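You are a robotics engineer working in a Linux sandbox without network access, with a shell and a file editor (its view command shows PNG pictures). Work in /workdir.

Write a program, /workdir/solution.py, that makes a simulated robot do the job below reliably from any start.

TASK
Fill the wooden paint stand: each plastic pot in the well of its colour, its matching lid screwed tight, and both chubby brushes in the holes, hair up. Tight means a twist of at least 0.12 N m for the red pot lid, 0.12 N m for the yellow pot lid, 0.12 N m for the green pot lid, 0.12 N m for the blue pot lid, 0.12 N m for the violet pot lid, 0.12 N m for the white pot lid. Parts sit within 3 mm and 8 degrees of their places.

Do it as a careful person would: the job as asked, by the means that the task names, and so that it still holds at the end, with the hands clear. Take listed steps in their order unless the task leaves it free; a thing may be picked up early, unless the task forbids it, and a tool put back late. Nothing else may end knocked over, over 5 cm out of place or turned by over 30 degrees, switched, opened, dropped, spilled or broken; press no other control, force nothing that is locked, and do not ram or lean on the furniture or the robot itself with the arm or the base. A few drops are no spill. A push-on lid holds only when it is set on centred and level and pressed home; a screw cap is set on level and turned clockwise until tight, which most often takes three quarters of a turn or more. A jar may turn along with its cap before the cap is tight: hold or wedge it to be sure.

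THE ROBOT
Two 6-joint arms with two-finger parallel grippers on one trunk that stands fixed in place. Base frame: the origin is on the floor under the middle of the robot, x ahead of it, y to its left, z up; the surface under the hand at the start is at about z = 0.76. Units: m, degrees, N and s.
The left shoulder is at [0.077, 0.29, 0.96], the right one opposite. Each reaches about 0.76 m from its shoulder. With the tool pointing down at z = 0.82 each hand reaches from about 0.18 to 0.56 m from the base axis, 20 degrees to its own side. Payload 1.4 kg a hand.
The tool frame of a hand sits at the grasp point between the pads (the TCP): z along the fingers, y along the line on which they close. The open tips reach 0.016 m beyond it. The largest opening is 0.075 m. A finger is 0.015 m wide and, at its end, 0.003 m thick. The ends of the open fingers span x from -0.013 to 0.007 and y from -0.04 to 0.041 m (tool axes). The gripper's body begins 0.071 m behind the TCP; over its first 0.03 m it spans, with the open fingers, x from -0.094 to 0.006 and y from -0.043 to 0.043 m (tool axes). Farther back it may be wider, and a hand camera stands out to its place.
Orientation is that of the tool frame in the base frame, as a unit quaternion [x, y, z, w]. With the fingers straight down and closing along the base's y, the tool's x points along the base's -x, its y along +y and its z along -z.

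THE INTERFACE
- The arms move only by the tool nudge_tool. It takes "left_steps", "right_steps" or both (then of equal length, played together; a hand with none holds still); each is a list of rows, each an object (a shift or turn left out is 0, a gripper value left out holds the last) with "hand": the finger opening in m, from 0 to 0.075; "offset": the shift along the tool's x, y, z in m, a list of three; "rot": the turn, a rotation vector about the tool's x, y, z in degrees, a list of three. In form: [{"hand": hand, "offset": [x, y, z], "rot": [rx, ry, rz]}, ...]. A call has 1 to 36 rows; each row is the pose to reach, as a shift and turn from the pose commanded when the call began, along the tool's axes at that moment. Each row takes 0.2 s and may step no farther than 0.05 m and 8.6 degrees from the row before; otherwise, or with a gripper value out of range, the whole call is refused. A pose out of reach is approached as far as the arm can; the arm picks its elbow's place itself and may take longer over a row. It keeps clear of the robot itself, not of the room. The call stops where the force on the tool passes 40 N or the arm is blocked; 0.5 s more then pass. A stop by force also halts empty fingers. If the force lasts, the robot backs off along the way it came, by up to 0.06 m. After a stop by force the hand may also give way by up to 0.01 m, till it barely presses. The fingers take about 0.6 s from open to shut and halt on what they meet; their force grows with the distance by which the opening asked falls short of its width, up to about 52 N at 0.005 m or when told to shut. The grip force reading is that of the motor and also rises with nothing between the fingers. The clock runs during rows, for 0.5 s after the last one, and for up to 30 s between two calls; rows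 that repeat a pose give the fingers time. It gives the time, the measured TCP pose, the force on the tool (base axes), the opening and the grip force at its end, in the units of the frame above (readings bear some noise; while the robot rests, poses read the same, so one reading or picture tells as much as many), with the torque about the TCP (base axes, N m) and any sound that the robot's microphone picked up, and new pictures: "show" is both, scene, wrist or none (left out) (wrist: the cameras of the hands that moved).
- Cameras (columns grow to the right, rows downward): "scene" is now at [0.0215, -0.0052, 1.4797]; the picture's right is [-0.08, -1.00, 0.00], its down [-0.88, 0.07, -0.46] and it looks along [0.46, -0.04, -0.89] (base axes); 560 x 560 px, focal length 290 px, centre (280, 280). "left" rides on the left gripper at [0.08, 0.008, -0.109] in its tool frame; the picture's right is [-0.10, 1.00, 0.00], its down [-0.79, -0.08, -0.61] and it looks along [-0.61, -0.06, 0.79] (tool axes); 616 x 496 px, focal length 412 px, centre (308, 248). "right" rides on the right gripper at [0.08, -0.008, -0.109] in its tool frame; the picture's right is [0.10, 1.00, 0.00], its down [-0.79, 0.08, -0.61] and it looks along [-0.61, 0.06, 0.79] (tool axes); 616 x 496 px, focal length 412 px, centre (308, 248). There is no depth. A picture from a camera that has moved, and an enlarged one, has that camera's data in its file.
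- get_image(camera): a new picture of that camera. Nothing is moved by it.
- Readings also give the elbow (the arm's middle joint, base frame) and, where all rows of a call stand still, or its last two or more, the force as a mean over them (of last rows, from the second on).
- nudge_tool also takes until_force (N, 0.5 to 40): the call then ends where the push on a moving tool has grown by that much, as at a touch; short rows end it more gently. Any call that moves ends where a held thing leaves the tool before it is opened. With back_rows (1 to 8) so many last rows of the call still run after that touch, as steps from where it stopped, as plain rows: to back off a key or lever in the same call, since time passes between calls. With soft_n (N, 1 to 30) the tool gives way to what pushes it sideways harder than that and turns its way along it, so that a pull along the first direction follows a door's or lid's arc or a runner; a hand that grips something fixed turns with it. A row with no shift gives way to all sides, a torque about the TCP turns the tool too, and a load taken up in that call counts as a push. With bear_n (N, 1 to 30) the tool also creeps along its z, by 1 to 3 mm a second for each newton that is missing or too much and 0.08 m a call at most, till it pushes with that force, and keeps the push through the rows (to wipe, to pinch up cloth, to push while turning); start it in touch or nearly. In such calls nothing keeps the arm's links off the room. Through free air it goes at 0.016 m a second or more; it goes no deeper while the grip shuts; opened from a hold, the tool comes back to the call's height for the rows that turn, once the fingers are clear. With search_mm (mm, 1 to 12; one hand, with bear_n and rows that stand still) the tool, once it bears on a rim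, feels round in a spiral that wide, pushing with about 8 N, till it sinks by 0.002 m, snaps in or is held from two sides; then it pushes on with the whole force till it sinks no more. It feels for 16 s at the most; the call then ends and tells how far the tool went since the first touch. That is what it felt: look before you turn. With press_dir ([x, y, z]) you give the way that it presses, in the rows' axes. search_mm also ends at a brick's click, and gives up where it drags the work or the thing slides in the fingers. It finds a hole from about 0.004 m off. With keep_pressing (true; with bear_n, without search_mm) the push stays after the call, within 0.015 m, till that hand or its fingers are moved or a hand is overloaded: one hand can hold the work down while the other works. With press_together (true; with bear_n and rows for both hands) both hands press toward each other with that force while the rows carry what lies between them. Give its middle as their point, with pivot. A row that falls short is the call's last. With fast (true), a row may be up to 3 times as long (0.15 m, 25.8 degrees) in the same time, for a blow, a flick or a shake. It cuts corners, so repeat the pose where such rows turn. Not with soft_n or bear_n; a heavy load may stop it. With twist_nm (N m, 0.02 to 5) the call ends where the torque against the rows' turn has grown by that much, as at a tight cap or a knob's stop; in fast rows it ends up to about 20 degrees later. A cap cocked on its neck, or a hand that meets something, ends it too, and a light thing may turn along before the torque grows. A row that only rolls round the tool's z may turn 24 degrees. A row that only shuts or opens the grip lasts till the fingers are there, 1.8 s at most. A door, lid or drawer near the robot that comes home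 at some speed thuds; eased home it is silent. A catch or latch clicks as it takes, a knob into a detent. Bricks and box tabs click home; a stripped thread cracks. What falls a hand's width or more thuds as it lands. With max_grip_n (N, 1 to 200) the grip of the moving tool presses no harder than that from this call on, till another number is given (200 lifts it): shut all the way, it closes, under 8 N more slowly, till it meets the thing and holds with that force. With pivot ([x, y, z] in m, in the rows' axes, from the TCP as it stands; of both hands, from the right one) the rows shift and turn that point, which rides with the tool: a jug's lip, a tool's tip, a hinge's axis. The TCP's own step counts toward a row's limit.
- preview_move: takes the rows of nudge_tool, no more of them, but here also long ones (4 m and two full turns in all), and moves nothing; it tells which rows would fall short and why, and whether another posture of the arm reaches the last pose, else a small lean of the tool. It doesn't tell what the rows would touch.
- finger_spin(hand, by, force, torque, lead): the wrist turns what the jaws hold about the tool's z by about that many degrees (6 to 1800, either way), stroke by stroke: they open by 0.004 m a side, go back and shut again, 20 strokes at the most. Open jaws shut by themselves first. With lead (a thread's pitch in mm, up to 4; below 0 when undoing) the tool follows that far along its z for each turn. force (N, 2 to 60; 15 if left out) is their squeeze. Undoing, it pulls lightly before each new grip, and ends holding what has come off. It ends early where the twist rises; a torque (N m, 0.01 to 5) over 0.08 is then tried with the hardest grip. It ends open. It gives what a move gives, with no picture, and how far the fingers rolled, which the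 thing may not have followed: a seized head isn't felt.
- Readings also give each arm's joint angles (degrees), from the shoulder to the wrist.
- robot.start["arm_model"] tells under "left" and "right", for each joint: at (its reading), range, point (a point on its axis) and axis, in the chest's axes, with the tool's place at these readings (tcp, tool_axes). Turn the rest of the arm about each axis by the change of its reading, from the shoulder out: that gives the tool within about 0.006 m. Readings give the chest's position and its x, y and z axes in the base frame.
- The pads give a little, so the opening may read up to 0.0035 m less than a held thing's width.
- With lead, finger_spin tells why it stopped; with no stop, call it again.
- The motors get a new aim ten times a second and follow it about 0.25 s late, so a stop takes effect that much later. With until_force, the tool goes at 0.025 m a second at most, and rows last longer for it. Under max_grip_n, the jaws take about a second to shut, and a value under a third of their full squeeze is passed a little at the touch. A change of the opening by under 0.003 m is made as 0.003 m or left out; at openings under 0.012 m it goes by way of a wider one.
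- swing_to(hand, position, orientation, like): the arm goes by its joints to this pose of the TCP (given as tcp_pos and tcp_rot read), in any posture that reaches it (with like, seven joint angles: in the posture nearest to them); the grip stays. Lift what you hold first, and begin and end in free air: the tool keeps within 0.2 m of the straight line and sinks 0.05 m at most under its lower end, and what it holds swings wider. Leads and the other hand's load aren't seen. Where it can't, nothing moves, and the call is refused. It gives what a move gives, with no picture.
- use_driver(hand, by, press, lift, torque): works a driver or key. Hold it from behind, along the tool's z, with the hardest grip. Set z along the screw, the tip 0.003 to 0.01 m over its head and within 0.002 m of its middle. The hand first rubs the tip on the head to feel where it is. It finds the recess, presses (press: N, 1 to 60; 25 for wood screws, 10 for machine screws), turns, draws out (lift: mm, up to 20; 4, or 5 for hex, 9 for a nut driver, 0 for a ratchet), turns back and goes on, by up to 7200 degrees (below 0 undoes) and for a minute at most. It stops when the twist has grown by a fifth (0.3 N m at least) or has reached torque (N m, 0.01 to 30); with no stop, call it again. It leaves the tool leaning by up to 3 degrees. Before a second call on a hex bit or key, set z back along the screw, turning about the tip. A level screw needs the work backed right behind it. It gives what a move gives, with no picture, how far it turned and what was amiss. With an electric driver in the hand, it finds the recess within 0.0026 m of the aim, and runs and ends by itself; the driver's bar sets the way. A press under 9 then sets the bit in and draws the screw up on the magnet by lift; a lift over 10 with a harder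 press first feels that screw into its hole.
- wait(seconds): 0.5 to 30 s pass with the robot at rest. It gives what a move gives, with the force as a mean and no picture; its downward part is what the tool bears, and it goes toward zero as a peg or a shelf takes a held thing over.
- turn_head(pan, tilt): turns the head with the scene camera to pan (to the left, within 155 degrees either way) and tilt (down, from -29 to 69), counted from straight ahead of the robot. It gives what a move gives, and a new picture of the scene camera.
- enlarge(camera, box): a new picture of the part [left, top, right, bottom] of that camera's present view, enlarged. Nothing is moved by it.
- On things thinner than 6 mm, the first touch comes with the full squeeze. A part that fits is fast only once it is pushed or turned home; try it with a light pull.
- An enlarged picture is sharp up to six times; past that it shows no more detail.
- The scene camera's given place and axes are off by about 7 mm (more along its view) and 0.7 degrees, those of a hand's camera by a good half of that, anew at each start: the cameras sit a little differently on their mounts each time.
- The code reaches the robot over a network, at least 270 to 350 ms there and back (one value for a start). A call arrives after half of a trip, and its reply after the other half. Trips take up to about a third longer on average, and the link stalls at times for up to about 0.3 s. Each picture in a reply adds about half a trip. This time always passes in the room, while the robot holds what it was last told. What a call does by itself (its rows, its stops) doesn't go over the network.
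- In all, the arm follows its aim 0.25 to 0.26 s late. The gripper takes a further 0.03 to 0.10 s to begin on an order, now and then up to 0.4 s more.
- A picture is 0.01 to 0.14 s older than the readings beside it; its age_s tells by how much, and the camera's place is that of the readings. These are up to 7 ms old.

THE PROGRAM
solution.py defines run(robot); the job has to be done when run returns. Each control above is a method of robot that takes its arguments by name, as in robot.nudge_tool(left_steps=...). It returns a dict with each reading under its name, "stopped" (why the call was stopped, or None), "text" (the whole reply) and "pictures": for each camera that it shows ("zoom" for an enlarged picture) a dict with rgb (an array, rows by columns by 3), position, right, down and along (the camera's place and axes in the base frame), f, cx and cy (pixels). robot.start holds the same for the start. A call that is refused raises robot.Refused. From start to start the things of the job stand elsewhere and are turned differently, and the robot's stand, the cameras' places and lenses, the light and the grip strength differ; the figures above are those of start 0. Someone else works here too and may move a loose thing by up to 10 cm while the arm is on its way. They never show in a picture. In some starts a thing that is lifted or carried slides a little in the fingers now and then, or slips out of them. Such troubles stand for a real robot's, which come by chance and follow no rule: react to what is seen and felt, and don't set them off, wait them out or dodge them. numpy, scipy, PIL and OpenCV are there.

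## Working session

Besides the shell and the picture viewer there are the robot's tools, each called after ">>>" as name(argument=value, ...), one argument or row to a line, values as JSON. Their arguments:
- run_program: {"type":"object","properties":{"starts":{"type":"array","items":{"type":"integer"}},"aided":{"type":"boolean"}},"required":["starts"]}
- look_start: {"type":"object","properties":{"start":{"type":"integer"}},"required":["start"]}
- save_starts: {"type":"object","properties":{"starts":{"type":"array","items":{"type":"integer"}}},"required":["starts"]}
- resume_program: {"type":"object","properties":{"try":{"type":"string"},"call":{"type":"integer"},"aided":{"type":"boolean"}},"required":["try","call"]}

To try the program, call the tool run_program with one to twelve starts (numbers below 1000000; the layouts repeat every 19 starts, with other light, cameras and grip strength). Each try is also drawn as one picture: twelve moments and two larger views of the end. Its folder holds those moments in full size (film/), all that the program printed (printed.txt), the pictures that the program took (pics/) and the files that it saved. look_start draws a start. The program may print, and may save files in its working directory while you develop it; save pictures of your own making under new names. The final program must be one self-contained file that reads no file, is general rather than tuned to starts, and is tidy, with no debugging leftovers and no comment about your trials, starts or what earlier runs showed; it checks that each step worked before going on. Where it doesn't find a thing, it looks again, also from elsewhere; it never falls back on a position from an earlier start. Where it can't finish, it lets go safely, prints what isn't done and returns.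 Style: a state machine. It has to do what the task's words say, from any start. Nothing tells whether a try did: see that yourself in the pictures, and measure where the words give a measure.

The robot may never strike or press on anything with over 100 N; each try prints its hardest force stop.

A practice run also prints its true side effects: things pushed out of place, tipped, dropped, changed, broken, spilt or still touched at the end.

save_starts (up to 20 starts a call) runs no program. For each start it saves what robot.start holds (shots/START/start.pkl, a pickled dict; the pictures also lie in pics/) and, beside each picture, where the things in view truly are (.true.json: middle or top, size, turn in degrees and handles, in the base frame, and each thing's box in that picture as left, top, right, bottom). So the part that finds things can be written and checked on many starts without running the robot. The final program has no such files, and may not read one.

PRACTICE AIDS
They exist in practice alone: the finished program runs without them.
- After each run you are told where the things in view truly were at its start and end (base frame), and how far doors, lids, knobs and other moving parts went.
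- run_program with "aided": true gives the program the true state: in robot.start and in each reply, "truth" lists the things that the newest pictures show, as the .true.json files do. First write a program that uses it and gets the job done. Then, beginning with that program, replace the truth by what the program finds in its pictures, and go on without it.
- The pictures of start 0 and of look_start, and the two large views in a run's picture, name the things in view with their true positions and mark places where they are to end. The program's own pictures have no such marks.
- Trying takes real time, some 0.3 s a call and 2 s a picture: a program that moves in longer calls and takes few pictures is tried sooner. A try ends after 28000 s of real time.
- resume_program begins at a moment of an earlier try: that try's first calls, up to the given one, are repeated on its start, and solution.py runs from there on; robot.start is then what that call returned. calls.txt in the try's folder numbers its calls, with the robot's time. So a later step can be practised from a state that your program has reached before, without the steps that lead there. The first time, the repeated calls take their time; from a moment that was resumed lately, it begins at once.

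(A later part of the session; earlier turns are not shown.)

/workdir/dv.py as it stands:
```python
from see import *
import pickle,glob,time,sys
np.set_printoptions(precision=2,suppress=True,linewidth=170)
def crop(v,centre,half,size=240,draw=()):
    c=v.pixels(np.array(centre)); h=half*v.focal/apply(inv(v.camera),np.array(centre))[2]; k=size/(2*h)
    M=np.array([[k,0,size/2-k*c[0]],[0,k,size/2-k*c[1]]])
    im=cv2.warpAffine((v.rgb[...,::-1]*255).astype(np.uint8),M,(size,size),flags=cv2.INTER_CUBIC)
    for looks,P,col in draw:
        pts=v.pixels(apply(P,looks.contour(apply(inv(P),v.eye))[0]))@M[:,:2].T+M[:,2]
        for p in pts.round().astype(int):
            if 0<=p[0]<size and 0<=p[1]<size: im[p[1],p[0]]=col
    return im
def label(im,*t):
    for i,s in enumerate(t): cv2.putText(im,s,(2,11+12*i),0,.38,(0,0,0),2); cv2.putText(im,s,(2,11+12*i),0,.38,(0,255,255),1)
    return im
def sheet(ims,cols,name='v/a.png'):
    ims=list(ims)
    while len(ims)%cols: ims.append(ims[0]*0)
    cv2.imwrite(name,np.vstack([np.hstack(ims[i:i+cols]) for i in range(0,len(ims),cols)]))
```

```bash
cd /workdir && grep -v "INSPECT .* jar" runs/059_start156/log.txt | sed -n '/plant_brush/,$p' | head -50 | cut -c1-200; echo ------; grep -v "INSPECT .* jar" runs/059_start152/log.txt | sed -n '/stage_pot white/,$p' | grep -v -E "recover|survey|lost \[\]" | head -70 | cut -c1-170
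```

```text
#1321 plant_brush chubby brush t=2634 real=1693
  #1326 rest chubby brush 1  [ 486.6 -132.2  782.8] m0.85 err [-2.3 -0.4 -1.2] tilt 92/90
  #1330 rest chubby brush 2  [ 501.9 -133.6  783.6] m0.73 err [13.1 -1.8 -0.4] tilt 90/90
  LEANT 2 margins 0.5 -> 6.1
  #1337 take right chubby brush grip [42.1 -0.  13.5] lean -91/0.0 w 9.1
  #1346 anchor [ 0.5  0.7 -2.2] [ 0.   0.1 -0.1]
  #1350 anchor [-0.9 -1.7 -1.9] [ 0.2  0.1 -0.2]
  #1351 SAYS nudge_tool heard: thud | stopped in row 18 (right hand): the held thing left the tool; the commanded pose is now the measured one
trouble: the left arm stopped in row 18 (right hand): the held thing left the tool; the commanded pose is now the measured one
#1351 recover chubby brush t=2712 real=1728
#1353 survey chubby brush t=2716 real=1730
  lost []
#1359 plant_brush chubby brush t=2731 real=1753
  #1364 rest chubby brush 1  [599.5 -51.2 781.2] m0.65 err [-22.4  -9.4  15.2] tilt 93/90
  #1368 rest chubby brush 2 WEAK [599.5 -51.2 781.2] m0.42 err [-22.4  -9.4  15.2] tilt 93/90
trouble: the chubby brush is not seen where it should be
#1368 recover chubby brush t=2768 real=1773
#1368 survey chubby brush t=2768 real=1773
  lost []
#1373 plant_brush chubby brush t=2780 real=1793
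  #1378 rest chubby brush 1 WEAK [605.  -41.7 784.5] m0.40 err [-16.8   0.   18.5] tilt 91/90
  #1381 rest chubby brush 1  [620.7  -7.4 781.2] m0.67 err [-1.1 34.4 15.2] tilt 90/90
  #1381 take left chubby brush False
  #1389 rest chubby brush 1  [623.1 -49.7 776.4] m0.82 err [ 1.3 -7.9 10.4] tilt 93/90
  #1389 take right chubby brush False
  #1393 rest chubby brush 1  [622.5 -46.9 773.3] m0.87 err [ 0.7 -5.1  7.3] tilt 92/90
  #1398 rest chubby brush 2  [622.5 -41.1 764.8] m0.71 err [ 0.7  0.7 -1.2] tilt 90/90
  #1403 LAG right cmd [600.8 -86.2 748. ] read [609. -86. 769.] deg [-2.7  0.3  0.1] q [ 19.1  55.8 102.6 -32.1   6.7 107.7]
  #1403 GLIDE right worst [ 5.8  0.  13.1] of [ 2.4  7.6 14.4]
trouble: something holds the right hand back
#1403 recover chubby brush t=2873 real=1832
#1403 survey chubby brush t=2873 real=1832
  lost ['chubby brush']
#1408 plant_brush chubby brush t=2882 real=1845
  #1413 rest chubby brush 1  [467.5 271.2 782.9] m0.81 err [ 1.6  4.  -1.1] tilt 91/90
  #1416 rest chubby brush 2  [465.9 270.2 783.7] m0.81 err [ 0.1  3.  -0.3] tilt 90/90
  #1423 take left chubby brush grip [ 1.3 -0.   6.4] lean -113/0.0 w 10.8
  #1429 held left chubby brush 1  moved [ 1.5  4.8 -0.1] 0.4 deg m0.79 err [-1.5  2.1 -2.5] tilt 60/60
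  #1432 held left chubby brush 2  moved [ 2.3  5.5 -0.6] 0.5 deg m0.80 err [-1.9  3.  -3.5] tilt 60/60
  #1439 take right chubby brush grip [39.2 -0.  21.2] lean -68/0.0 w 10.1
  #1439 met at [-119.3   -0.4  870.6] axis [ 0.7 -0.5  0.5]
  #1451 anchor [ 0.1 -0.  -1.1] [ 0.1  0.  -0.2]
  #1455 anchor [-0.8 -2.1 -1.4] [ 0.2 -0.1 -0.2]
  #1457 held right chubby brush 2  moved [-0.5 -0.9 -1.5] 0.2 deg m0.80 err [ 0.2 -0.4 -0.7] tilt 0/0
  #1474 INSERT right chubby brush True h 0.3 [1.  1.7 0.3] tilt 0.3 grip [38.7 -0.9 19.7] lean -67/0.1 w 10.1 lands 14 beside [0. 0.]
  #1479 anchor [-0.1 -1.7 -1.8] [ 0.   0.1 -0.4]
  #1482 anchor [ 0.2  0.7 -1.4] [ 0.1  0.1 -0. ]
  INSPECT chubby brush 0.75 [-0.2  1.  -0.9] tilt 0.3
  SEATED chubby brush off [0.6 1.2 1. ] tilt 0
#1487 inspect_brush chubby brush t=3064 real=1960
------
#1545 stage_pot white t=2861 real=1939
  #1549 rest white pot 1  [400.3 388.2 785.7] m0.92 err [7.  3.2 2.7] tilt 21/20
  #1549 take left white pot False
  #1554 rest white pot 1  [399.2 388.3 785.5] m0.94 err [5.9 3.3 2.5] tilt 21/20
  #1557 rest white pot 2  [399.2 387.8 786.9] m0.91 err [5.9 2.8 3.9] tilt 20/20
  #1564 take left white pot grip [-0.3  0.   4.4] lean 0/-0.0 w 34.4
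  #1567 held left white pot 1  moved [-0.8  0.2  1.2] 1.1 deg m0.92 err [5.6 1.5 2.9] tilt 19/20
  #1571 held left white pot 1  moved [-0.2 -0.   0.2] 0.1 deg m0.94 err [-0.6  2.2 -0.1] tilt 0/1
  #1577 down left [292.6 -35.8 779. ]
#1577 set_lid white t=2927 real=1970
  #1584 rest white lid 1  [ 300.7 -495.5  774.6] m0.84 err [-7.6 -4.5  3.6] tilt 20/18
  #1587 rest white lid 2  [ 301.  -496.4  777.6] m0.92 err [-7.3 -5.5  6.6] tilt 15/18
  #1594 take right white lid grip [-1.3 -0.  11.4] lean 0/0.0 w 35.8
  #1597 held right white lid 1  moved [-0.4  0.   1.1] 2.1 deg m0.92 err [-7.2 -4.7  5. ] tilt 17/18
  #1601 held right white lid 1  moved [ 0.3 -0.  -0.5] 1.6 deg m0.75 err [-2.2  0.1  0.2] tilt 2/0
  #1603 rest white pot 1  [289.6 -37.8 780.1] m0.94 err [-2.7  0.2  1.1] tilt 0/0
  #1614 INSERT right white lid True h -1.2 [ 1.5 -0.5 -1.2] tilt 0.3 grip [-1.4 -0.  12.1] lean 1/-0.6 w 35.8 lands 6 beside [0. 0.]
#1616 screw_lid white t=3003 real=2008
  #1648 HANGS False 0.46
trouble: the white lid has not taken hold
  #1652 HANGS False 0.48
  lost ['white pot']
#1655 seek white t=3081 real=2058
#1663 stage_pot white t=3081 real=2082
#1663 put_aside white t=3081 real=2082
  lost ['white pot']
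#1673 seek white t=3133 real=2107
#1681 stage_pot white t=3133 real=2127
trouble: no hand can get at the white pot
  lost ['white pot']
#1684 seek white t=3133 real=2139
#1692 stage_pot white t=3133 real=2157
trouble: no hand can get at the white pot
  lost ['white pot']
#1695 seek white t=3133 real=2165
#1703 stage_pot white t=3133 real=2181
trouble: no hand can get at the white pot
  lost ['white pot']
#1706 seek white t=3133 real=2189
#1714 stage_pot white t=3133 real=2204
trouble: no hand can get at the white pot
  lost ['white pot']
#1717 seek white t=3133 real=2212
#1725 stage_pot white t=3133 real=2225
trouble: no hand can get at the white pot
  lost ['white pot']
#1728 plant_brush chubby brush t=3133 real=2234
  #1733 rest chubby brush 1 WEAK [ 390.8 -244.6  785.6] m0.48 err [-5.5  1.3  1.6] tilt 92/90
  #1736 rest chubby brush 1  [ 390.6 -249.8  783.2] m0.88 err [-5.7 -3.8 -0.8] tilt 92/90
  #1743 take right chubby brush grip [42.   0.  12.7] lean -82/-0.0 w 10.2
  #1753 anchor [-1.2 -1.3 -1.7] [ 0.   0.1 -0.2]
  #1757 anchor [-0.   0.6 -1.4] [ 0.  -0.2 -0.1]
  #1759 held right chubby brush 2  moved [8.3 0.1 0.1] 1.7 deg m0.82 err [-3.2 -0.7 -2. ] tilt 2/2
  #1766 anchor [-1.6 -1.5 -1.7] [-0.  -0.  -0.1]
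  #1770 anchor [ 0.3  0.9 -1.3] [ 0.  -0.  -0.1]
  #1772 held right chubby brush 2  moved [-0.6 -1.4 -0.5] 0.1 deg m0.88 err [-2.5 -0.8 -1.8] tilt 0/0
  #1790 INSERT right chubby brush True h -0.6 [ 1.6  2.1 -0.6] tilt 1.4 grip [49.7 -1.3 12.3] lean -81/-0.4 w 10.4 lands 10 beside [0. 0.]
  #1795 anchor [-0.2 -0.1 -1.2] [-0.1 -0.1 -0.1]
  #1798 anchor [-1.1 -1.3 -1.7] [-0.   0.1 -0.2]
  INSPECT chubby brush 0.78 [ 0.5  1.8 -0.6] tilt 1.3
  SEATED chubby brush off [2.6 0.6 1. ] tilt 0
#1803 inspect_brush chubby brush t=3427 real=2335
  #1806 anchor [ 0.5  0.2 -4.4] [ 0.2  0.1 -0.7]
  #1810 anchor [-2.1  2.5 -4.7] [-0.1  0.2 -0.4]
  INSPECT chubby brush 0.93 [ 0.1  0.  -0.9] tilt 0.1
  INSPECT chubby brush 0.54 [-0.   1.1 -0. ] tilt 0.3
  lost ['white pot']
#1815 plant_brush chubby brush t=3455 real=2352
  #1820 rest chubby brush 1  [398.4 120.8 786. ] m0.80 err [0.1 1.8 2. ] tilt 92/90
  #1823 rest chubby brush 2  [399.  121.3 785.2] m0.82 err [0.7 2.3 1.2] tilt 90/90
```

```bash
cd /workdir && python3 rv.py 059_start156 1326 1330 1346 1350 1364 1398 && cp v/a.png v/b.png && python3 rv.py 059_start152 1603 1618-1620 1648 1652 1653 && grep -v "INSPECT .* jar" runs/059_start152/log.txt | sed -n '/^#1815/,$p' | grep -v -E "recover|lost \[\]|anchor" | tail -32 | cut -c1-150; grep -v "INSPECT .* jar" runs/059_start152/log.txt | sed -n '/^#12[3-9][0-9] /,/^#14[0-9][0-9] /p' | cut -c1-170 | head -50
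```

```text
  INSPECT chubby brush 0.81 [ 0.1 -0.4 -1. ] tilt 0.1
#1874 survey chubby brush t=3615 real=2436
  INSPECT chubby brush 0.55 [ 0.   1.1 -0. ] tilt 0.4
  INSPECT chubby brush 0.72 [0.4 0.4 0.1] tilt 0.6
#1877 stage_pot white t=3615 real=2453
  #1882 rest white jar 1  [288.4  30.8 782.8] m0.92 err [-1.9  0.7  3.8] tilt 0/0
  #1885 rest white jar 2  [290.3  31.5 782.5] m0.90 err [0.  1.4 3.5] tilt 0/0
  #1892 take right white jar grip [ 0.5 -0.  22.6] lean -0/0.0 w 35.8
  #1895 held right white jar 1  moved [ 0.1 -0.2  1.1] 0.9 deg m0.89 err [-0.4  0.1  2.3] tilt 1/1
  #1898 held right white jar 1  moved [-0.2  0.   0.4] 0.1 deg m0.90 err [-0.2 -1.3  2.6] tilt 1/0
  #1904 down right [292.6 -35.8 779. ]
#1904 screw_lid white t=3684 real=2486
  #1936 HANGS True 0.99
  #1938 held right white jar 1  moved [3.3 0.1 0.4] 2.7 deg m0.91 err [-1.5 -0.7 -0.6] tilt 4/4
#1938 tighten_lid white t=3752 real=2520
  #1945 held right white jar 1  moved [ 2.5  8.3 -1.7] 1.8 deg m0.64 err [-1.6  0.8 -1.3] tilt 89/89
  #1948 held right white jar 2  moved [ 2.9  6.  -0.9] 1.3 deg m0.66 err [-0.5  1.4  0.7] tilt 89/89
  LEANT 2 margins 3.2 -> 4.9
  #1956 take left white jar grip [-0.5  0.  15.9] lean -178/0.0 w 34.4
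  #1956 met at [-116.5   31.5  977.9] axis [-0. -1.  0.]
  twists True 36 9 8 6 10 14 13 14 15 22 18 20 20 26 52
  #1999 held right white jar 1  moved [0.1 0.  0.3] 0.9 deg m0.64 err [-2.1  3.2  5. ] tilt 90/90
#1999 seat_jar white t=3852 real=2583
  #2003 held right white jar 1  moved [ 0.6 -0.1 -0.9] 1.6 deg m0.84 err [-2.8 -0.7 -1.4] tilt 3/0
  #2016 INSERT right white jar True h -0.8 [ 0.5 -0.3 -0.8] tilt 0.2 grip [ 3.3  0.1 26.3] lean 3/-0.0 w 35.6 lands 9 beside [0. 0.]
  SEATED white jar off [2.7 0.6 0. ] tilt 0
#2019 inspect_jar white t=3887 real=2603
#2022 survey white t=3897 real=2607
  INSPECT chubby brush 0.56 [ 0.1  1.1 -0. ] tilt 0.3
  INSPECT chubby brush 0.71 [0.6 0.3 0.1] tilt 0.8
glides 117 [2.5 4.1 7.6 8.5]
END #2025 t=3897 real=2610 done 8 troubles 9
#1230 set_lid blue t=2231 real=1570
  #1238 rest blue lid 1  [ 423.2 -312.   775.6] m0.93 err [-3.1 -4.   1.6] tilt 0/0
  #1241 rest blue lid 2  [ 422.2 -313.   774.2] m0.92 err [-4.1 -5.   0.2] tilt 0/0
  #1248 take right blue lid grip [-0.1  0.  15.5] lean -0/-0.0 w 35.7
  #1251 held right blue lid 1  moved [-0.8  0.  -1. ] 1.5 deg m0.97 err [-4.8 -5.2  2. ] tilt 2/1
  #1254 held right blue lid 1  moved [ 0.2  0.  -0.3] 0.2 deg m0.88 err [-2.5  0.8  0.2] tilt 1/1
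  #1256 rest blue pot 1  [290.  -38.1 780.3] m0.83 err [-2.3  0.9  1.3] tilt 0/0
  #1266 INSERT right blue lid True h -1.6 [-0.2  0.2 -1.6] tilt 0.3 grip [-0.7  0.  14.2] lean -2/-0.5 w 35.7 lands 6 beside [0. 0.]
#1268 screw_lid blue t=2306 real=1607
  #1283 SAYS nudge_tool right hand out of reach, approached as far as the arm can: row 2 (row 2: the arm would meet the robot's body; short by 0.0 m and 6.0 degrees)
trouble: the right arm fell short
#1283 recover blue t=2329 real=1616
  #1284 LAG right cmd [268.4 -10.  810.2] read [266.9 -10.  789.3] deg [-0.2 -0.4  0.1] q [  60.2   26.2  119.    30.    -2.6 -101.4]
  #1285 LAG right cmd [267.3 -11.4 870.9] read [266.6 -13.6 843. ] deg [-0.9 -0.6  0.2] q [  59.9   19.1  114.6   42.2   -2.7 -101.7]
#1285 survey blue t=2333 real=1618
  #1286 LAG right cmd [ 317.6 -447.9  952.4] read [ 319.  -448.3  923.5] deg [-0.7  1.4 -0.6] q [-25.1  14.3 101.3  64.2  -0.5 -36.2]
  #1287 LAG right cmd [ 143.4 -556.7 1000. ] read [ 147.9 -557.4  975.8] deg [ 0.8  0.5 -0.6] q [-70.8  10.   94.7  75.8   0.8   0.7]
  lost []
#1290 stage_pot blue t=2342 real=1626
#1290 screw_lid blue t=2342 real=1626
  #1291 LAG right cmd [ 143.4 -556.7 1000. ] read [ 147.8 -557.6  975.9] deg [ 0.9  0.4 -0.6] q [-70.7  10.   94.7  75.8   0.9   0.7]
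  #1292 LAG right cmd [ 310.4 -460.7  950.4] read [ 311.1 -461.6  924.4] deg [-0.4  1.  -0.1] q [-28.3  14.  101.3  64.2  -1.  -36.3]
  #1293 LAG right cmd [ 385.  -223.9  897.6] read [ 385.9 -225.8  872. ] deg [-1.  -0.1  0.4] q [ 18.6  17.8 108.6  51.4  -3.1 -76.2]
  #1294 LAG right cmd [271.6  -9.1 857.4] read [271.6  -9.9 834.7] deg [-0.1 -0.7  0.2] q [  58.4   20.   115.4   40.3   -4.5 -109.2]
  #1297 LAG right cmd [270.9  -8.7 843.4] read [270.5  -9.1 821.5] deg [ 0.1 -0.7  0. ] q [  58.6   21.5  116.8   37.3   -4.5 -109.1]
  #1298 LAG right cmd [270.1  -8.8 842.9] read [269.2  -9.1 820.1] deg [ 0.1 -1.  -0.2] q [  58.8   21.5  117.1   36.9   -4.5 -109.2]
  #1299 LAG right cmd [269.6  -8.5 839.4] read [269.6  -9.1 816.5] deg [-0.  -1.3 -0.2] q [  58.8   22.2  117.1   36.4   -4.4 -109.1]
  #1300 LAG right cmd [268.3  -7.8 834.3] read [267.7  -7.7 811.9] deg [ 0.3 -1.4 -0.1] q [  59.4   22.5  118.    34.6   -4.1 -108.3]
  #1301 LAG right cmd [268.3  -7.8 834.3] read [267.3  -7.7 811.9] deg [ 0.3 -1.2 -0.1] q [  59.5   22.5  118.1   34.5   -4.  -108.2]
  #1303 FORCE right [-2.4 -1.1 25.7] q [ 58.8  31.4 105.5  37.5  -1.  -49.7] at [297.6 -31.2 804.5]
  #1304 FORCE right [ 0.9 -0.3 24.2] q [ 51.9  34.6 100.   39.5  -3.3   3.1] at [297.7 -29.9 803.4]
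  #1305 FORCE right [ 0.9 -3.6 25.6] q [ 45.4  31.1 106.5  36.9  -4.9  57.3] at [298.  -29.5 803.4]
  #1306 FORCE right [ 0.2 -7.4 30. ] q [ 44.2  24.6 118.4  30.3  -7.3 110.3] at [298.9 -23.8 803.2]
  #1310 HANGS True 0.91
  #1312 held right blue jar 1  moved [-1.3 -0.1 -0.2] 3.1 deg m0.88 err [-2.4  1.6  2.9] tilt 2/1
#1312 tighten_lid blue t=2397 real=1653
  #1319 held right blue jar 1  moved [-0.1  6.1  0.9] 0.9 deg m0.78 err [-3.1  1.   1.8] tilt 90/90
  #1322 held right blue jar 2  moved [1.3 6.3 0.2] 1.0 deg m0.73 err [-2.   0.1  1.2] tilt 91/90
  #1329 take left blue jar grip [ 0.2 -0.  15.7] lean 180/0.0 w 34.4
  #1329 met at [-58.5  -1.4 951.7] axis [ 0. -1.  0.]
  #1367 LAG right cmd [369.6 -21.5 950.3] read [358.4 -18.7 939.5] deg [-4.3  1.8 -3.3] q [ 19.   32.8 129.2 -76.5 -80.1  38.8]
  #1370 LAG right cmd [367.6 -21.9 945.5] read [357.2 -19.  936.5] deg [-4.   2.5 -3.5] q [ 18.9  35.4 127.8 -79.4 -80.6  49.2]
  #1371 LAG right cmd [366.8 -22.  943.9] read [356.4 -19.  934.8] deg [-4.   2.7 -4.1] q [ 18.9  36.7 127.4 -81.7 -80.7  53.1]
  #1372 LAG right cmd [365.9 -22.2 942.4] read [355.3 -19.5 933.2] deg [-3.8  2.7 -4.2] q [ 18.8  37.8 127.4 -83.9 -80.6  57.1]
  #1373 LAG right cmd [364.9 -22.3 940.9] read [355.  -19.4 932.8] deg [-3.5  3.  -4.5] q [ 18.8  38.2 127.  -83.5 -80.7  59.3]
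  #1374 LAG right cmd [363.8 -22.4 939.4] read [354.2 -19.5 932. ] deg [-3.2  3.1 -4.3] q [ 18.8  38.8 126.8 -84.  -80.7  62.6]
  #1375 LAG right cmd [362.7 -22.5 938.1] read [353.3 -19.7 930.6] deg [-3.2  3.2 -4.3] q [ 18.8  40.3 126.4 -87.  -80.7  67.4]
  #1376 LAG right cmd [361.5 -22.6 936.7] read [352.5 -19.9 929.7] deg [-2.9  3.1 -4.9] q [ 18.8  40.9 126.4 -87.9 -80.6  70.1]
  #1377 LAG right cmd [360.2 -22.7 935.5] read [351.3 -19.9 928.6] deg [-2.7  3.2 -4.5] q [ 18.8  41.9 126.2 -89.3 -80.5  74.1]
  #1378 LAG right cmd [358.9 -22.8 934.3] read [350.5 -20.  928.2] deg [-2.6  3.3 -4.6] q [ 18.8  43.  125.9 -91.4 -80.5  78.4]
```

View /workdir/v/b.png

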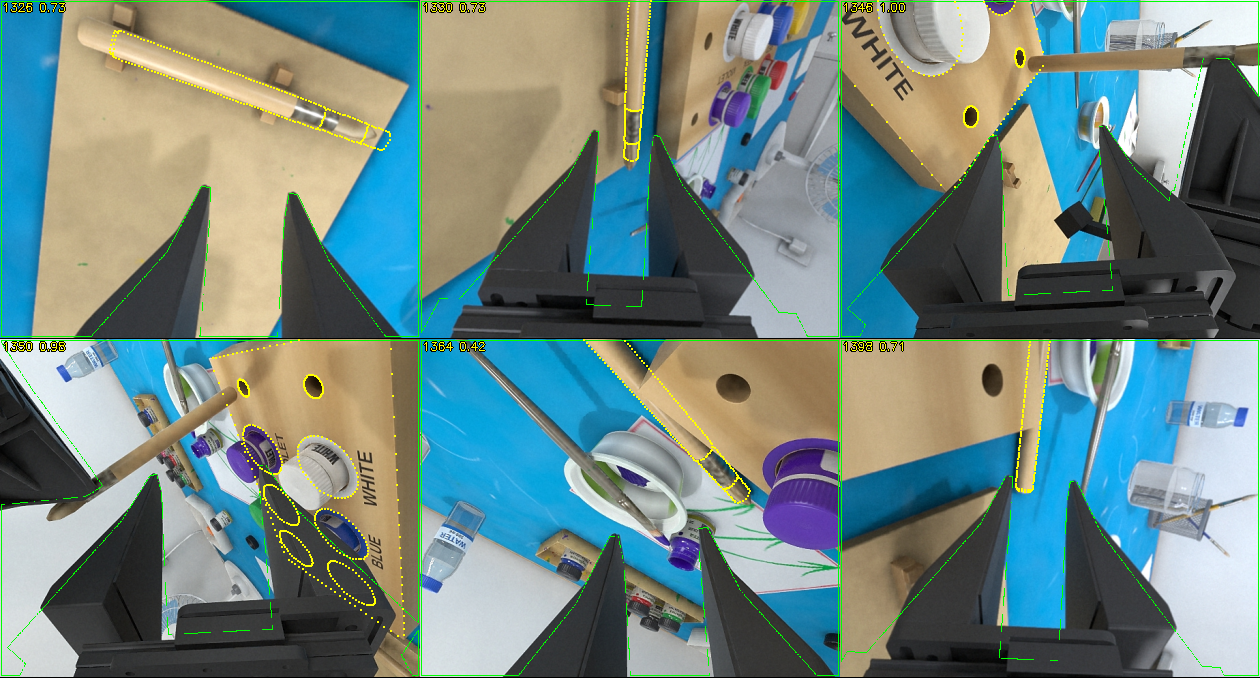

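View /workdir/v/a.png

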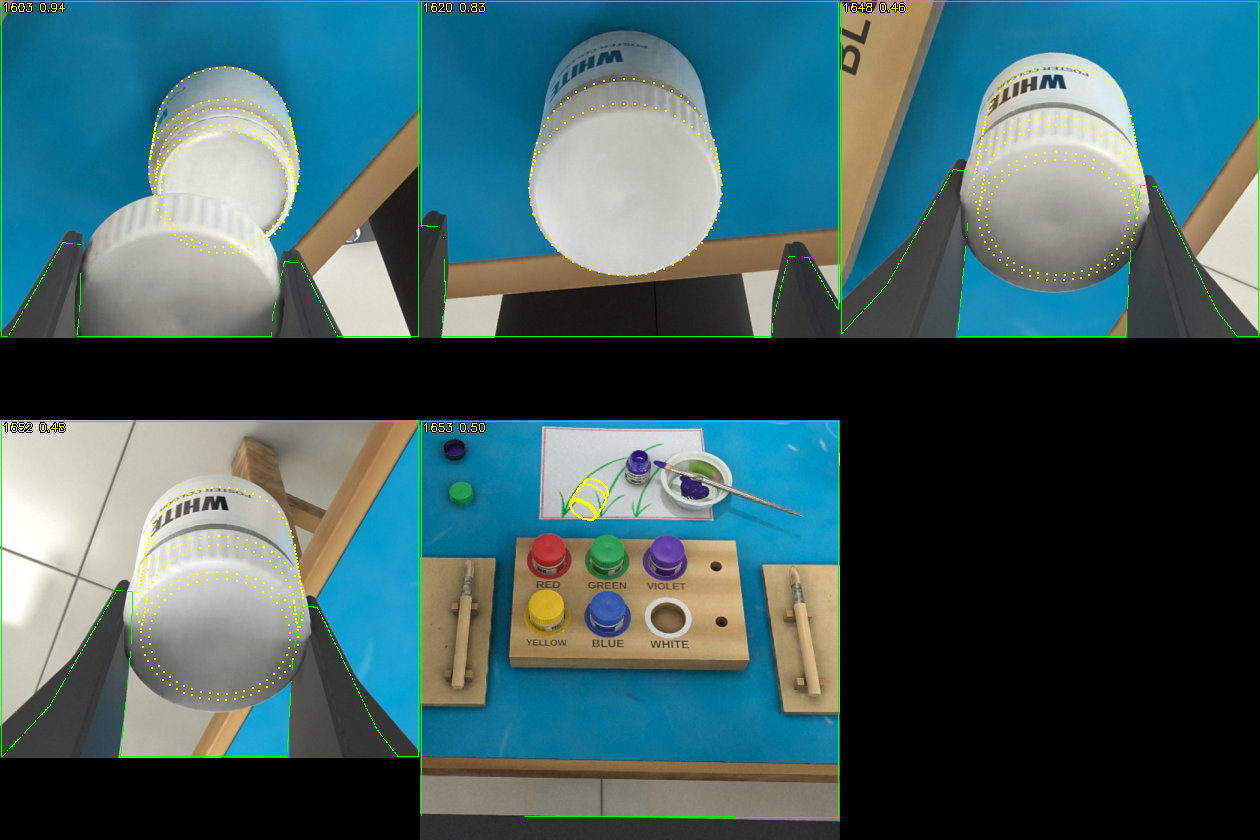

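```bash
cd /workdir && wc -l geo.py plan.py hand.py see.py job.py dbg.py && cat mk.sh build.sh && cat geo.py plan.py
```

```text
   215 geo.py
   180 plan.py
   217 hand.py
   519 see.py
   840 job.py
   197 dbg.py
  2168 total
#!/bin/bash
# mk.sh [extra python lines...] : dev build
./build.sh geo.py plan.py hand.py see.py job.py dbg.py
for l in "$@"; do echo "$l" >> solution.py; done
python3 -m pyflakes solution.py 2>/dev/null | grep -v redefinition; python3 -c "import ast;ast.parse(open('solution.py').read())"
#!/bin/bash
# usage: build.sh files...  -> solution.py
cat "$@" | grep -v -E "^from (geo|lib|vis|see|hand|plan|job) import" > solution.py
from collections import Counter
from copy import copy
from itertools import combinations, product

import cv2
import numpy as np
from numpy.lib.stride_tricks import sliding_window_view
from scipy.ndimage import maximum_filter
from scipy.optimize import least_squares
from scipy.spatial import ConvexHull
from scipy.spatial.transform import Rotation

# ---------------------------------------------------------------- geometry

X, Y, Z = np.eye(3)
DOWN = np.diag([-1.0, 1.0, -1.0])


def norm(v):
    return np.linalg.norm(v, axis=-1)


def unit(v):
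    return v / np.maximum(norm(v), 1e-12)[..., None]


def angle(a, b):
    return np.degrees(np.arccos(np.clip((unit(a) * unit(b)).sum(-1), -1, 1)))


def ramp(x, zero, one):
    return np.clip((x - zero) / (one - zero), 0, 1)


def turn(vector):
    """Rotation matrix, or a stack of them, for a rotation vector."""
    vector = np.asarray(vector, float)
    return Rotation.from_rotvec(vector.reshape(-1, 3)).as_matrix().reshape(vector.shape + (3,))


def pose(rotation=np.eye(3), position=(0, 0, 0)):
    rotation, position = np.asarray(rotation), np.asarray(position)
    T = np.zeros(np.broadcast_shapes(rotation.shape[:-2], position.shape[:-1]) + (4, 4))
    T[..., :3, :3], T[..., :3, 3], T[..., 3, 3] = rotation, position, 1
    return T


def shift(position):
    return pose(position=position)


def spin(degrees, axis=Z):
    return pose(turn(np.radians(degrees)[..., None] * axis))


def inv(T):
    return np.linalg.inv(T)


def apply(T, points):
    """Points moved by a pose, or by each of a stack of poses."""
    points = np.asarray(points)
    moved = np.atleast_2d(points) @ np.swapaxes(T[..., :3, :3], -1, -2) + T[..., None, :3, 3]
    return moved if points.ndim > 1 else moved[..., 0, :]


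def twist(x):
    """Pose for a shift and a rotation vector."""
    return pose(turn(x[..., 3:6]), x[..., :3])


def untwist(T):
    return np.concatenate([T[..., :3, 3], Rotation.from_matrix(T[..., :3, :3]).as_rotvec()], -1)


def along(axis, position):
    """A pose at a position whose z is the given axis."""
    axis = unit(np.asarray(axis, float))
    y = unit(np.cross(axis, np.where(np.abs(axis[..., :1]) < 0.9, X, Y)))
    return pose(np.stack([np.cross(y, axis), y, axis], -1), position)


def aligned(T, goal):
    """The goal, spun about its z so as to differ least from T."""
    R = goal[:3, :3].T @ T[:3, :3]
    return goal @ spin(np.degrees(np.arctan2(R[1, 0] - R[0, 1], R[0, 0] + R[1, 1])))


def line(A, B, step):
    """Poses on the straight way from A to B, at most a step apart."""
    way = untwist(inv(A) @ B)
    count = int(max(norm(way[:3]) / step, np.degrees(norm(way[3:])) / min(7, 500 * step))) + 1
    return A @ twist(np.linspace(0, 1, count + 1)[1:, None] * way)


def box(low, high):
    return np.array(list(product(*zip(low, high))))


def circle(radius, height=0.0, count=48):
    a = np.arange(count) * 2 * np.pi / count
    return np.stack([radius * np.cos(a), radius * np.sin(a), height + 0 * a], -1)


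def directions(tilts, step):
    """Axes at these tilts from upright, about a step in degrees apart."""
    return np.vstack([circle(np.sin(tilt), np.cos(tilt), max(1, round(360 / step * np.sin(tilt)))) for tilt in np.radians(tilts)])


# ---------------------------------------------------------------- arm model

SHOULDER_OUT, UPPER_ARM, FOREARM, WRIST = 0.02, 0.264, 0.2523, 0.0739
FOREARM_BEND = np.radians(13.76)
WRIST_TO_TCP = np.array([0.044, 0, 0.1664])
JOINT_LOW = np.radians([-130, -80, 28, -87, -81, -117])
JOINT_HIGH = np.radians([130, 115, 170, 87, 81, 117])


def links(q):
    """Elbow, wrist and tool for joint angles, seen from the arm's root."""
    yaw = turn(q[..., :1] * Z)
    pitches = np.cumsum(q[..., 1:4], -1) - [0, FOREARM_BEND, 0]
    upper, fore, hand = (yaw @ turn(pitches[..., i, None] * Y) for i in range(3))
    elbow = SHOULDER_OUT * yaw[..., 0] + UPPER_ARM * upper[..., 2]
    wrist = elbow + FOREARM * fore[..., 2]
    tool = hand @ turn(q[..., 4:5] * X) @ turn(q[..., 5:] * Z)
    return elbow, wrist, pose(tool, wrist + WRIST * hand[..., 2] + tool @ WRIST_TO_TCP)


def link_frames(q):
    """Poses of the upper arm, the forearm and the wrist for joint angles, seen from the arm's root."""
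    yaw, (elbow, wrist, _) = turn(q[..., :1] * Z), links(q)
    pitches = np.cumsum(q[..., 1:4], -1)
    return [pose(yaw @ turn(pitches[..., i, None] * Y), joint) for i, joint in enumerate((SHOULDER_OUT * yaw[..., 0], elbow, wrist))]


def joint_angles(T):
    """Joint angles for a tool pose seen from the arm's root; the elbow is up, and stretches no farther than it may."""
    centre = T[..., :3, 3] - T[..., :3, :3] @ WRIST_TO_TCP
    yaw = np.arctan2(centre[..., 1], centre[..., 0])
    R = turn(-yaw[..., None] * Z) @ T[..., :3, :3]
    pitch = np.arctan2(R[..., 0, 2], R[..., 2, 2]) % (2 * np.pi)
    side = -np.arcsin(np.clip(R[..., 1, 2], -1, 1))
    roll = np.arctan2(R[..., 1, 0], R[..., 1, 1])
    out = norm(centre[..., :2]) - SHOULDER_OUT - WRIST * np.sin(pitch)
    up = centre[..., 2] - WRIST * np.cos(pitch)
    bend = np.arccos(np.clip((out**2 + up**2 - UPPER_ARM**2 - FOREARM**2) / (2 * UPPER_ARM * FOREARM), -1, 1))
    bend = np.maximum(bend, JOINT_LOW[2] - FOREARM_BEND)
    lift = np.arctan2(out, up) - np.arctan2(FOREARM * np.sin(bend), UPPER_ARM + FOREARM * np.cos(bend))
    elbow = bend + FOREARM_BEND
    return np.stack([yaw, lift, elbow, pitch - lift - elbow, side, roll], -1)


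class ArmModel:
    """Where the tool truly is for a reading: root, joint, sag and camera-mount errors, learnt from pictures."""

    MEAN = np.r_[np.zeros(12), np.radians([0.03, 0.05, 0.4, 0.4]), np.zeros(6)]
    SPREAD = np.r_[[0.01] * 3, np.radians([1, 1, 1, 0.7, 1.2, 1.5, 2.5, 2.5, 2.5]),
                   np.radians([0.05, 0.15, 0.3, 0.4]), [0.004] * 3, np.radians([0.35] * 3)]

    def __init__(self, root, mount):
        self.root, self.nominal_mount = shift(root), mount
        self.errors = self.MEAN

    @property
    def mount(self):
        return self.nominal_mount @ twist(self.errors[16:])

    def bend(self, q):
        """How far the joints truly stand from their readings."""
        elbow, wrist, tool = links(q)
        hand = apply(tool, [-0.04, 0, -0.11])
        radial = turn(q[..., :1] * Z)[..., 0]
        e, w, h = ((p * radial).sum(-1) for p in (elbow, wrist, hand))
        sideways = -np.cross(radial, hand)[..., 2] * np.cos(q[..., 1:4].sum(-1))
        load = [0 * e, 11 * e + 13 * w + 11 * h, 13 * (w - e) + 11 * (h - e), 11 * (h - w), 7 * sideways, 0 * e]
        return self.errors[6:12] + np.stack(load, -1) * np.r_[0, self.errors[12:16], 0]

    def joints_read(self, read):
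        return joint_angles(inv(self.root) @ read)

    def read(self, q):
        return self.root @ links(q)[2]

    def true(self, q):
        return self.root @ twist(self.errors[:6]) @ links(q + self.bend(q))[2]

    def frames(self, true):
        """The true poses of the links when the tool has this true pose."""
        root = self.root @ twist(self.errors[:6])
        return [root @ frame for frame in link_frames(joint_angles(inv(root) @ true))]

    def joints(self, true):
        """The joint readings at which the tool has this true pose."""
        q = joint_angles(inv(self.root @ twist(self.errors[:6])) @ true)
        return q - self.bend(q - self.errors[6:12])

    def margin(self, true):
        """Degrees to the nearest joint limit, leaving the sag aside."""
        q = joint_angles(inv(self.root @ twist(self.errors[:6])) @ true) - self.errors[6:12]
        return np.degrees(np.minimum(q - JOINT_LOW, JOINT_HIGH - q).min(-1))

    def learn(self, q, cameras):
        """Fits the errors to true camera poses at joint readings; gives the worst miss in metres."""
        weight = 1 / np.r_[[0.0006] * 3, np.radians([0.12] * 3)]

        def misses(errors):
            self.errors = errors
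            return untwist(self.nominal_mount @ inv(cameras) @ self.true(q) @ self.mount @ inv(self.nominal_mount))

        def misfit(errors):
            return np.r_[(misses(errors) * weight).ravel(), (errors - self.MEAN) / self.SPREAD]

        best = least_squares(misfit, self.errors, x_scale=self.SPREAD, loss='soft_l1', f_scale=3, max_nfev=10).x
        return norm(misses(best)[:, :3]).max()
from geo import *

# ---------------------------------------------------------------- the things, in the frame that the stand sets

TABLE, BOARD, ON_RESTS, STAND_TOP = 0.76, 0.768, 0.784, 0.788
STAND_HALF = np.array([0.075, 0.125])
WELLS = {'red': (0.045, 0.087), 'green': (0.045, 0.022), 'violet': (0.045, -0.043),
         'yellow': (-0.026, 0.087), 'blue': (-0.026, 0.022), 'white': (-0.026, -0.043)}
HOLES = [(0.04, -0.1), (-0.03, -0.1)]
WELL_DEPTH, HOLE_DEPTH = 0.013, 0.022

# Radius and ends along the axis, which points to the mouth, the lid's top or the hair. A jar is a pot with its lid.
SIZES = {'pot': (0.018, -0.019, 0.019), 'lid': (0.0185, -0.006, 0.006),
         'jar': (0.0185, -0.019, 0.021), 'brush': (0.006, -0.078, 0.078)}
FERRULE, HAIR = 0.041, 0.056


class Thing:
    def __init__(self, kind, colour, place):
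        self.kind, self.colour, self.pose = kind, colour, place

    def __str__(self):
        return f'{self.colour} {self.kind}'

    @property
    def radius(self):
        return SIZES[self.kind][0]

    @property
    def opening(self):
        """How wide the fingers open for it."""
        return 2 * self.radius + 0.016

    @property
    def mark(self):
        """The point by which it is spotted."""
        return apply(self.pose, FERRULE * Z * (self.kind == 'brush'))

    def outline(self):
        """Points on its surface, in its own frame."""
        radius, low, high = SIZES[self.kind]
        return np.vstack([circle(radius, z, 8) for z in np.linspace(low, high, int((high - low) / 0.015) + 2)])

    def spots(self):
        """A few points all over it, that a view of it should show."""
        spine = np.linspace(*SIZES[self.kind][1:], 8)[1:-1, None] * Z
        return apply(self.pose, spine) + self.radius * directions([0, 90, 180], 90)

    def bottom(self):
        return apply(self.pose, self.outline())[:, 2].min()

    def distance(self, points):
        radius, low, high = SIZES[self.kind]
        p = apply(inv(self.pose), points)
        return np.maximum(norm(p[..., :2]) - radius, np.abs(p[..., 2] - (low + high) / 2) - (high - low) / 2)

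    def overlaps(self, other):
        return any(a.distance(apply(b.pose, 0.6 * b.outline())).min() < 0 for a, b in ((self, other), (other, self)))


class Solid:
    """A convex obstacle given by its corners."""

    def __init__(self, corners):
        self.corners = corners
        self.planes = np.unique(ConvexHull(corners).equations.round(6), axis=0)

    def distance(self, points):
        return (points @ self.planes[:, :3].T + self.planes[:, 3]).max(-1)


def hand_parts(opening):
    """Corners of the convex parts of a hand in its tool frame, the fingers first."""
    def section(side, z, back, thickness):
        return [(x, side * (opening / 2 + y), z) for x in (back, 0.006) for y in (0, thickness)]

    levels = [(0.016, -0.006, 0.003), (-0.02, -0.041, 0.009), (-0.071, -0.097, 0.028)]
    fingers = [np.array(section(side, *a) + section(side, *b)) for a, b in zip(levels, levels[1:]) for side in (1, -1)]
    return fingers + [box((-0.097, -0.045, -0.105), (0.008, 0.045, -0.071)),
                      box((-0.08, -0.036, -0.21), (-0.008, 0.036, -0.105)),
                      box((0.008, -0.014, -0.125), (0.07, 0.014, -0.1)),
                      box((0.07, -0.022, -0.136), (0.104, 0.022, -0.1))]


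def filled(corners, step):
    """Points on and in a convex part."""
    return np.vstack([np.linspace(a, b, int(norm(a - b) / step) + 2) for a, b in combinations(corners, 2)])


def hand_outline(opening):
    """Points on and in a hand, in its tool frame."""
    points = np.vstack([filled(part, 0.014) for part in hand_parts(opening)])
    corners = np.vstack(hand_parts(opening))
    return np.vstack([corners, points[np.unique(np.round(points / 0.014), axis=0, return_index=True)[1]]])


def clearance(tools, outline, obstacles, floor=TABLE, enough=0.02):
    """For each tool pose, how far the outline stays from the floor and the obstacles."""
    gap = np.minimum((tools[:, 2, :3] @ outline.T).min(1) + tools[:, 2, 3] - floor, enough)
    free = np.flatnonzero(gap > 0)
    points = apply(tools[free], outline).reshape(-1, 3)
    owner = np.repeat(free, len(outline))
    hulls = [o.corners if isinstance(o, Solid) else apply(o.pose, o.outline()) for o in obstacles]
    low = points[:, 2] < max([hull[:, 2].max() for hull in hulls], default=0) + enough
    points, owner = points[low], owner[low]
    for obstacle, hull in zip(obstacles, hulls):
        near = ((points > hull.min(0) - enough) & (points < hull.max(0) + enough)).all(1)
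        np.minimum.at(gap, owner[near], obstacle.distance(points[near]))
    return gap


# Middle lines of the upper arm, the cranked forearm and the wrist with its motor, each in its link's frame.
BONES = [np.array(bone) for bone in ([(0, 0, 0.05), (0, 0, UPPER_ARM)], [(0, 0, 0), (-0.06, 0, 0), (-0.06, 0, 0.245)],
                                     [(0, 0, 0), (0, 0, WRIST), (-0.06, 0, WRIST)])]
LINK_RADIUS = 0.048


def link_parts(frames):
    """Corners of the convex parts of an arm."""
    ball = LINK_RADIUS * directions([0, 45, 90, 135, 180], 45)
    return [apply(frame, np.r_[a + ball, b + ball]) for frame, bone in zip(frames, BONES) for a, b in zip(bone, bone[1:])]


def link_clearance(frames, obstacles, floor=TABLE, enough=0.02):
    """For each posture of an arm, how far its links stay from the floor and the obstacles."""
    lines = [np.linspace(bone[:-1], bone[1:], 8).reshape(-1, 3) for bone in BONES]
    return np.min([clearance(frame, points, obstacles, floor, enough + LINK_RADIUS) for frame, points in zip(frames, lines)], 0) - LINK_RADIUS


# ---------------------------------------------------------------- grasps

APPROACH, HOVER = 0.06, 0.045
SPINS = spin(np.arange(0, 360, 10.0))


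def make_grasps(kind, places):
    """Tool poses in a thing's frame, up to a spin about its axis, and their merits.

    They lean every way from the axis, at places given as (height on the axis, distance ahead of the TCP, merit).
    Round things are best taken along their axis, a brush so that the hand's camera does not see it end on.
    """
    tools, merits = [], []
    palm = [Solid(part) for part in hand_parts(0)[4:]]
    outline = Thing(kind, None, None).outline()
    for lean, (height, ahead, merit) in product(np.arange(-180, 180, 7.5), places):
        tool = pose(DOWN, height * Z) @ spin(lean, Y) @ shift(-ahead * Z)
        if min(part.distance(apply(inv(tool), outline)).min() for part in palm) > 0.008:
            tools.append(tool)
            end_on = ramp(abs(unit(apply(tool, [0.08, 0, -0.109 - APPROACH]))[2]), 0.85, 0.95)
            merits.append(merit - (0.6 * end_on if kind == 'brush' else 0.3 * abs(np.sin(np.radians(lean)))))
    return np.array(tools), np.array(merits)


GRASPS = {
    'pot': make_grasps('pot', [(-0.008, 0.008, -0.1), (-0.002, 0.008, 0)]),
    'lid': make_grasps('lid', [(h, 0.01, -30 * abs(h - 0.002)) for h in (-0.002, 0, 0.002, 0.004)]),
    'jar': make_grasps('jar', [(-0.008, 0.008, -0.1), (0.015, 0.009, 0)]),
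    'brush': make_grasps('brush', [(h, a, -20 * abs(a - 0.006) - 5 * abs(h))
                                   for h in (-0.04, -0.02, 0, 0.042) for a in (0.006, 0.012)]),
}


def rate(model, tools, opening, obstacles, floor):
    """Merit of working at each tool pose: room at the joints and around the hand; -inf where there is none."""
    shape, tools = tools.shape[:-2], tools.reshape(-1, 4, 4)
    merits = np.full(len(tools), -np.inf)
    keep = np.flatnonzero(model.margin(tools) > 2)
    back = tools[keep] @ shift(-APPROACH * Z)
    margin = np.min([model.margin(T) for T in (tools[keep], back, shift(HOVER * Z) @ tools[keep])], 0)
    keep, back, margin = keep[margin > 2], back[margin > 2], margin[margin > 2]
    outline = hand_outline(opening)
    gap = clearance(tools[keep], outline, [], floor)
    keep, back, margin = keep[gap > 0], back[gap > 0], margin[gap > 0]
    tips = outline[:, 2] > 0.008
    gap = np.min([clearance(T, outline[~tips], obstacles, floor) for T in (tools[keep], back)], 0)
    tip_gap = clearance(tools[keep], outline[tips], obstacles, floor - 0.002)
    merit = ramp(margin, 0, 12) + ramp(gap, 0, 0.008) + 0.5 * ramp(tip_gap, 0, 0.004)
    link_gap = np.min([link_clearance(model.frames(T), obstacles, floor) for T in (tools[keep], back)], 0)
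    merits[keep] = np.where((gap > 0.002) & (tip_gap > 0.001) & (link_gap > 0.005), merit, -np.inf)
    return merits.reshape(shape)
```

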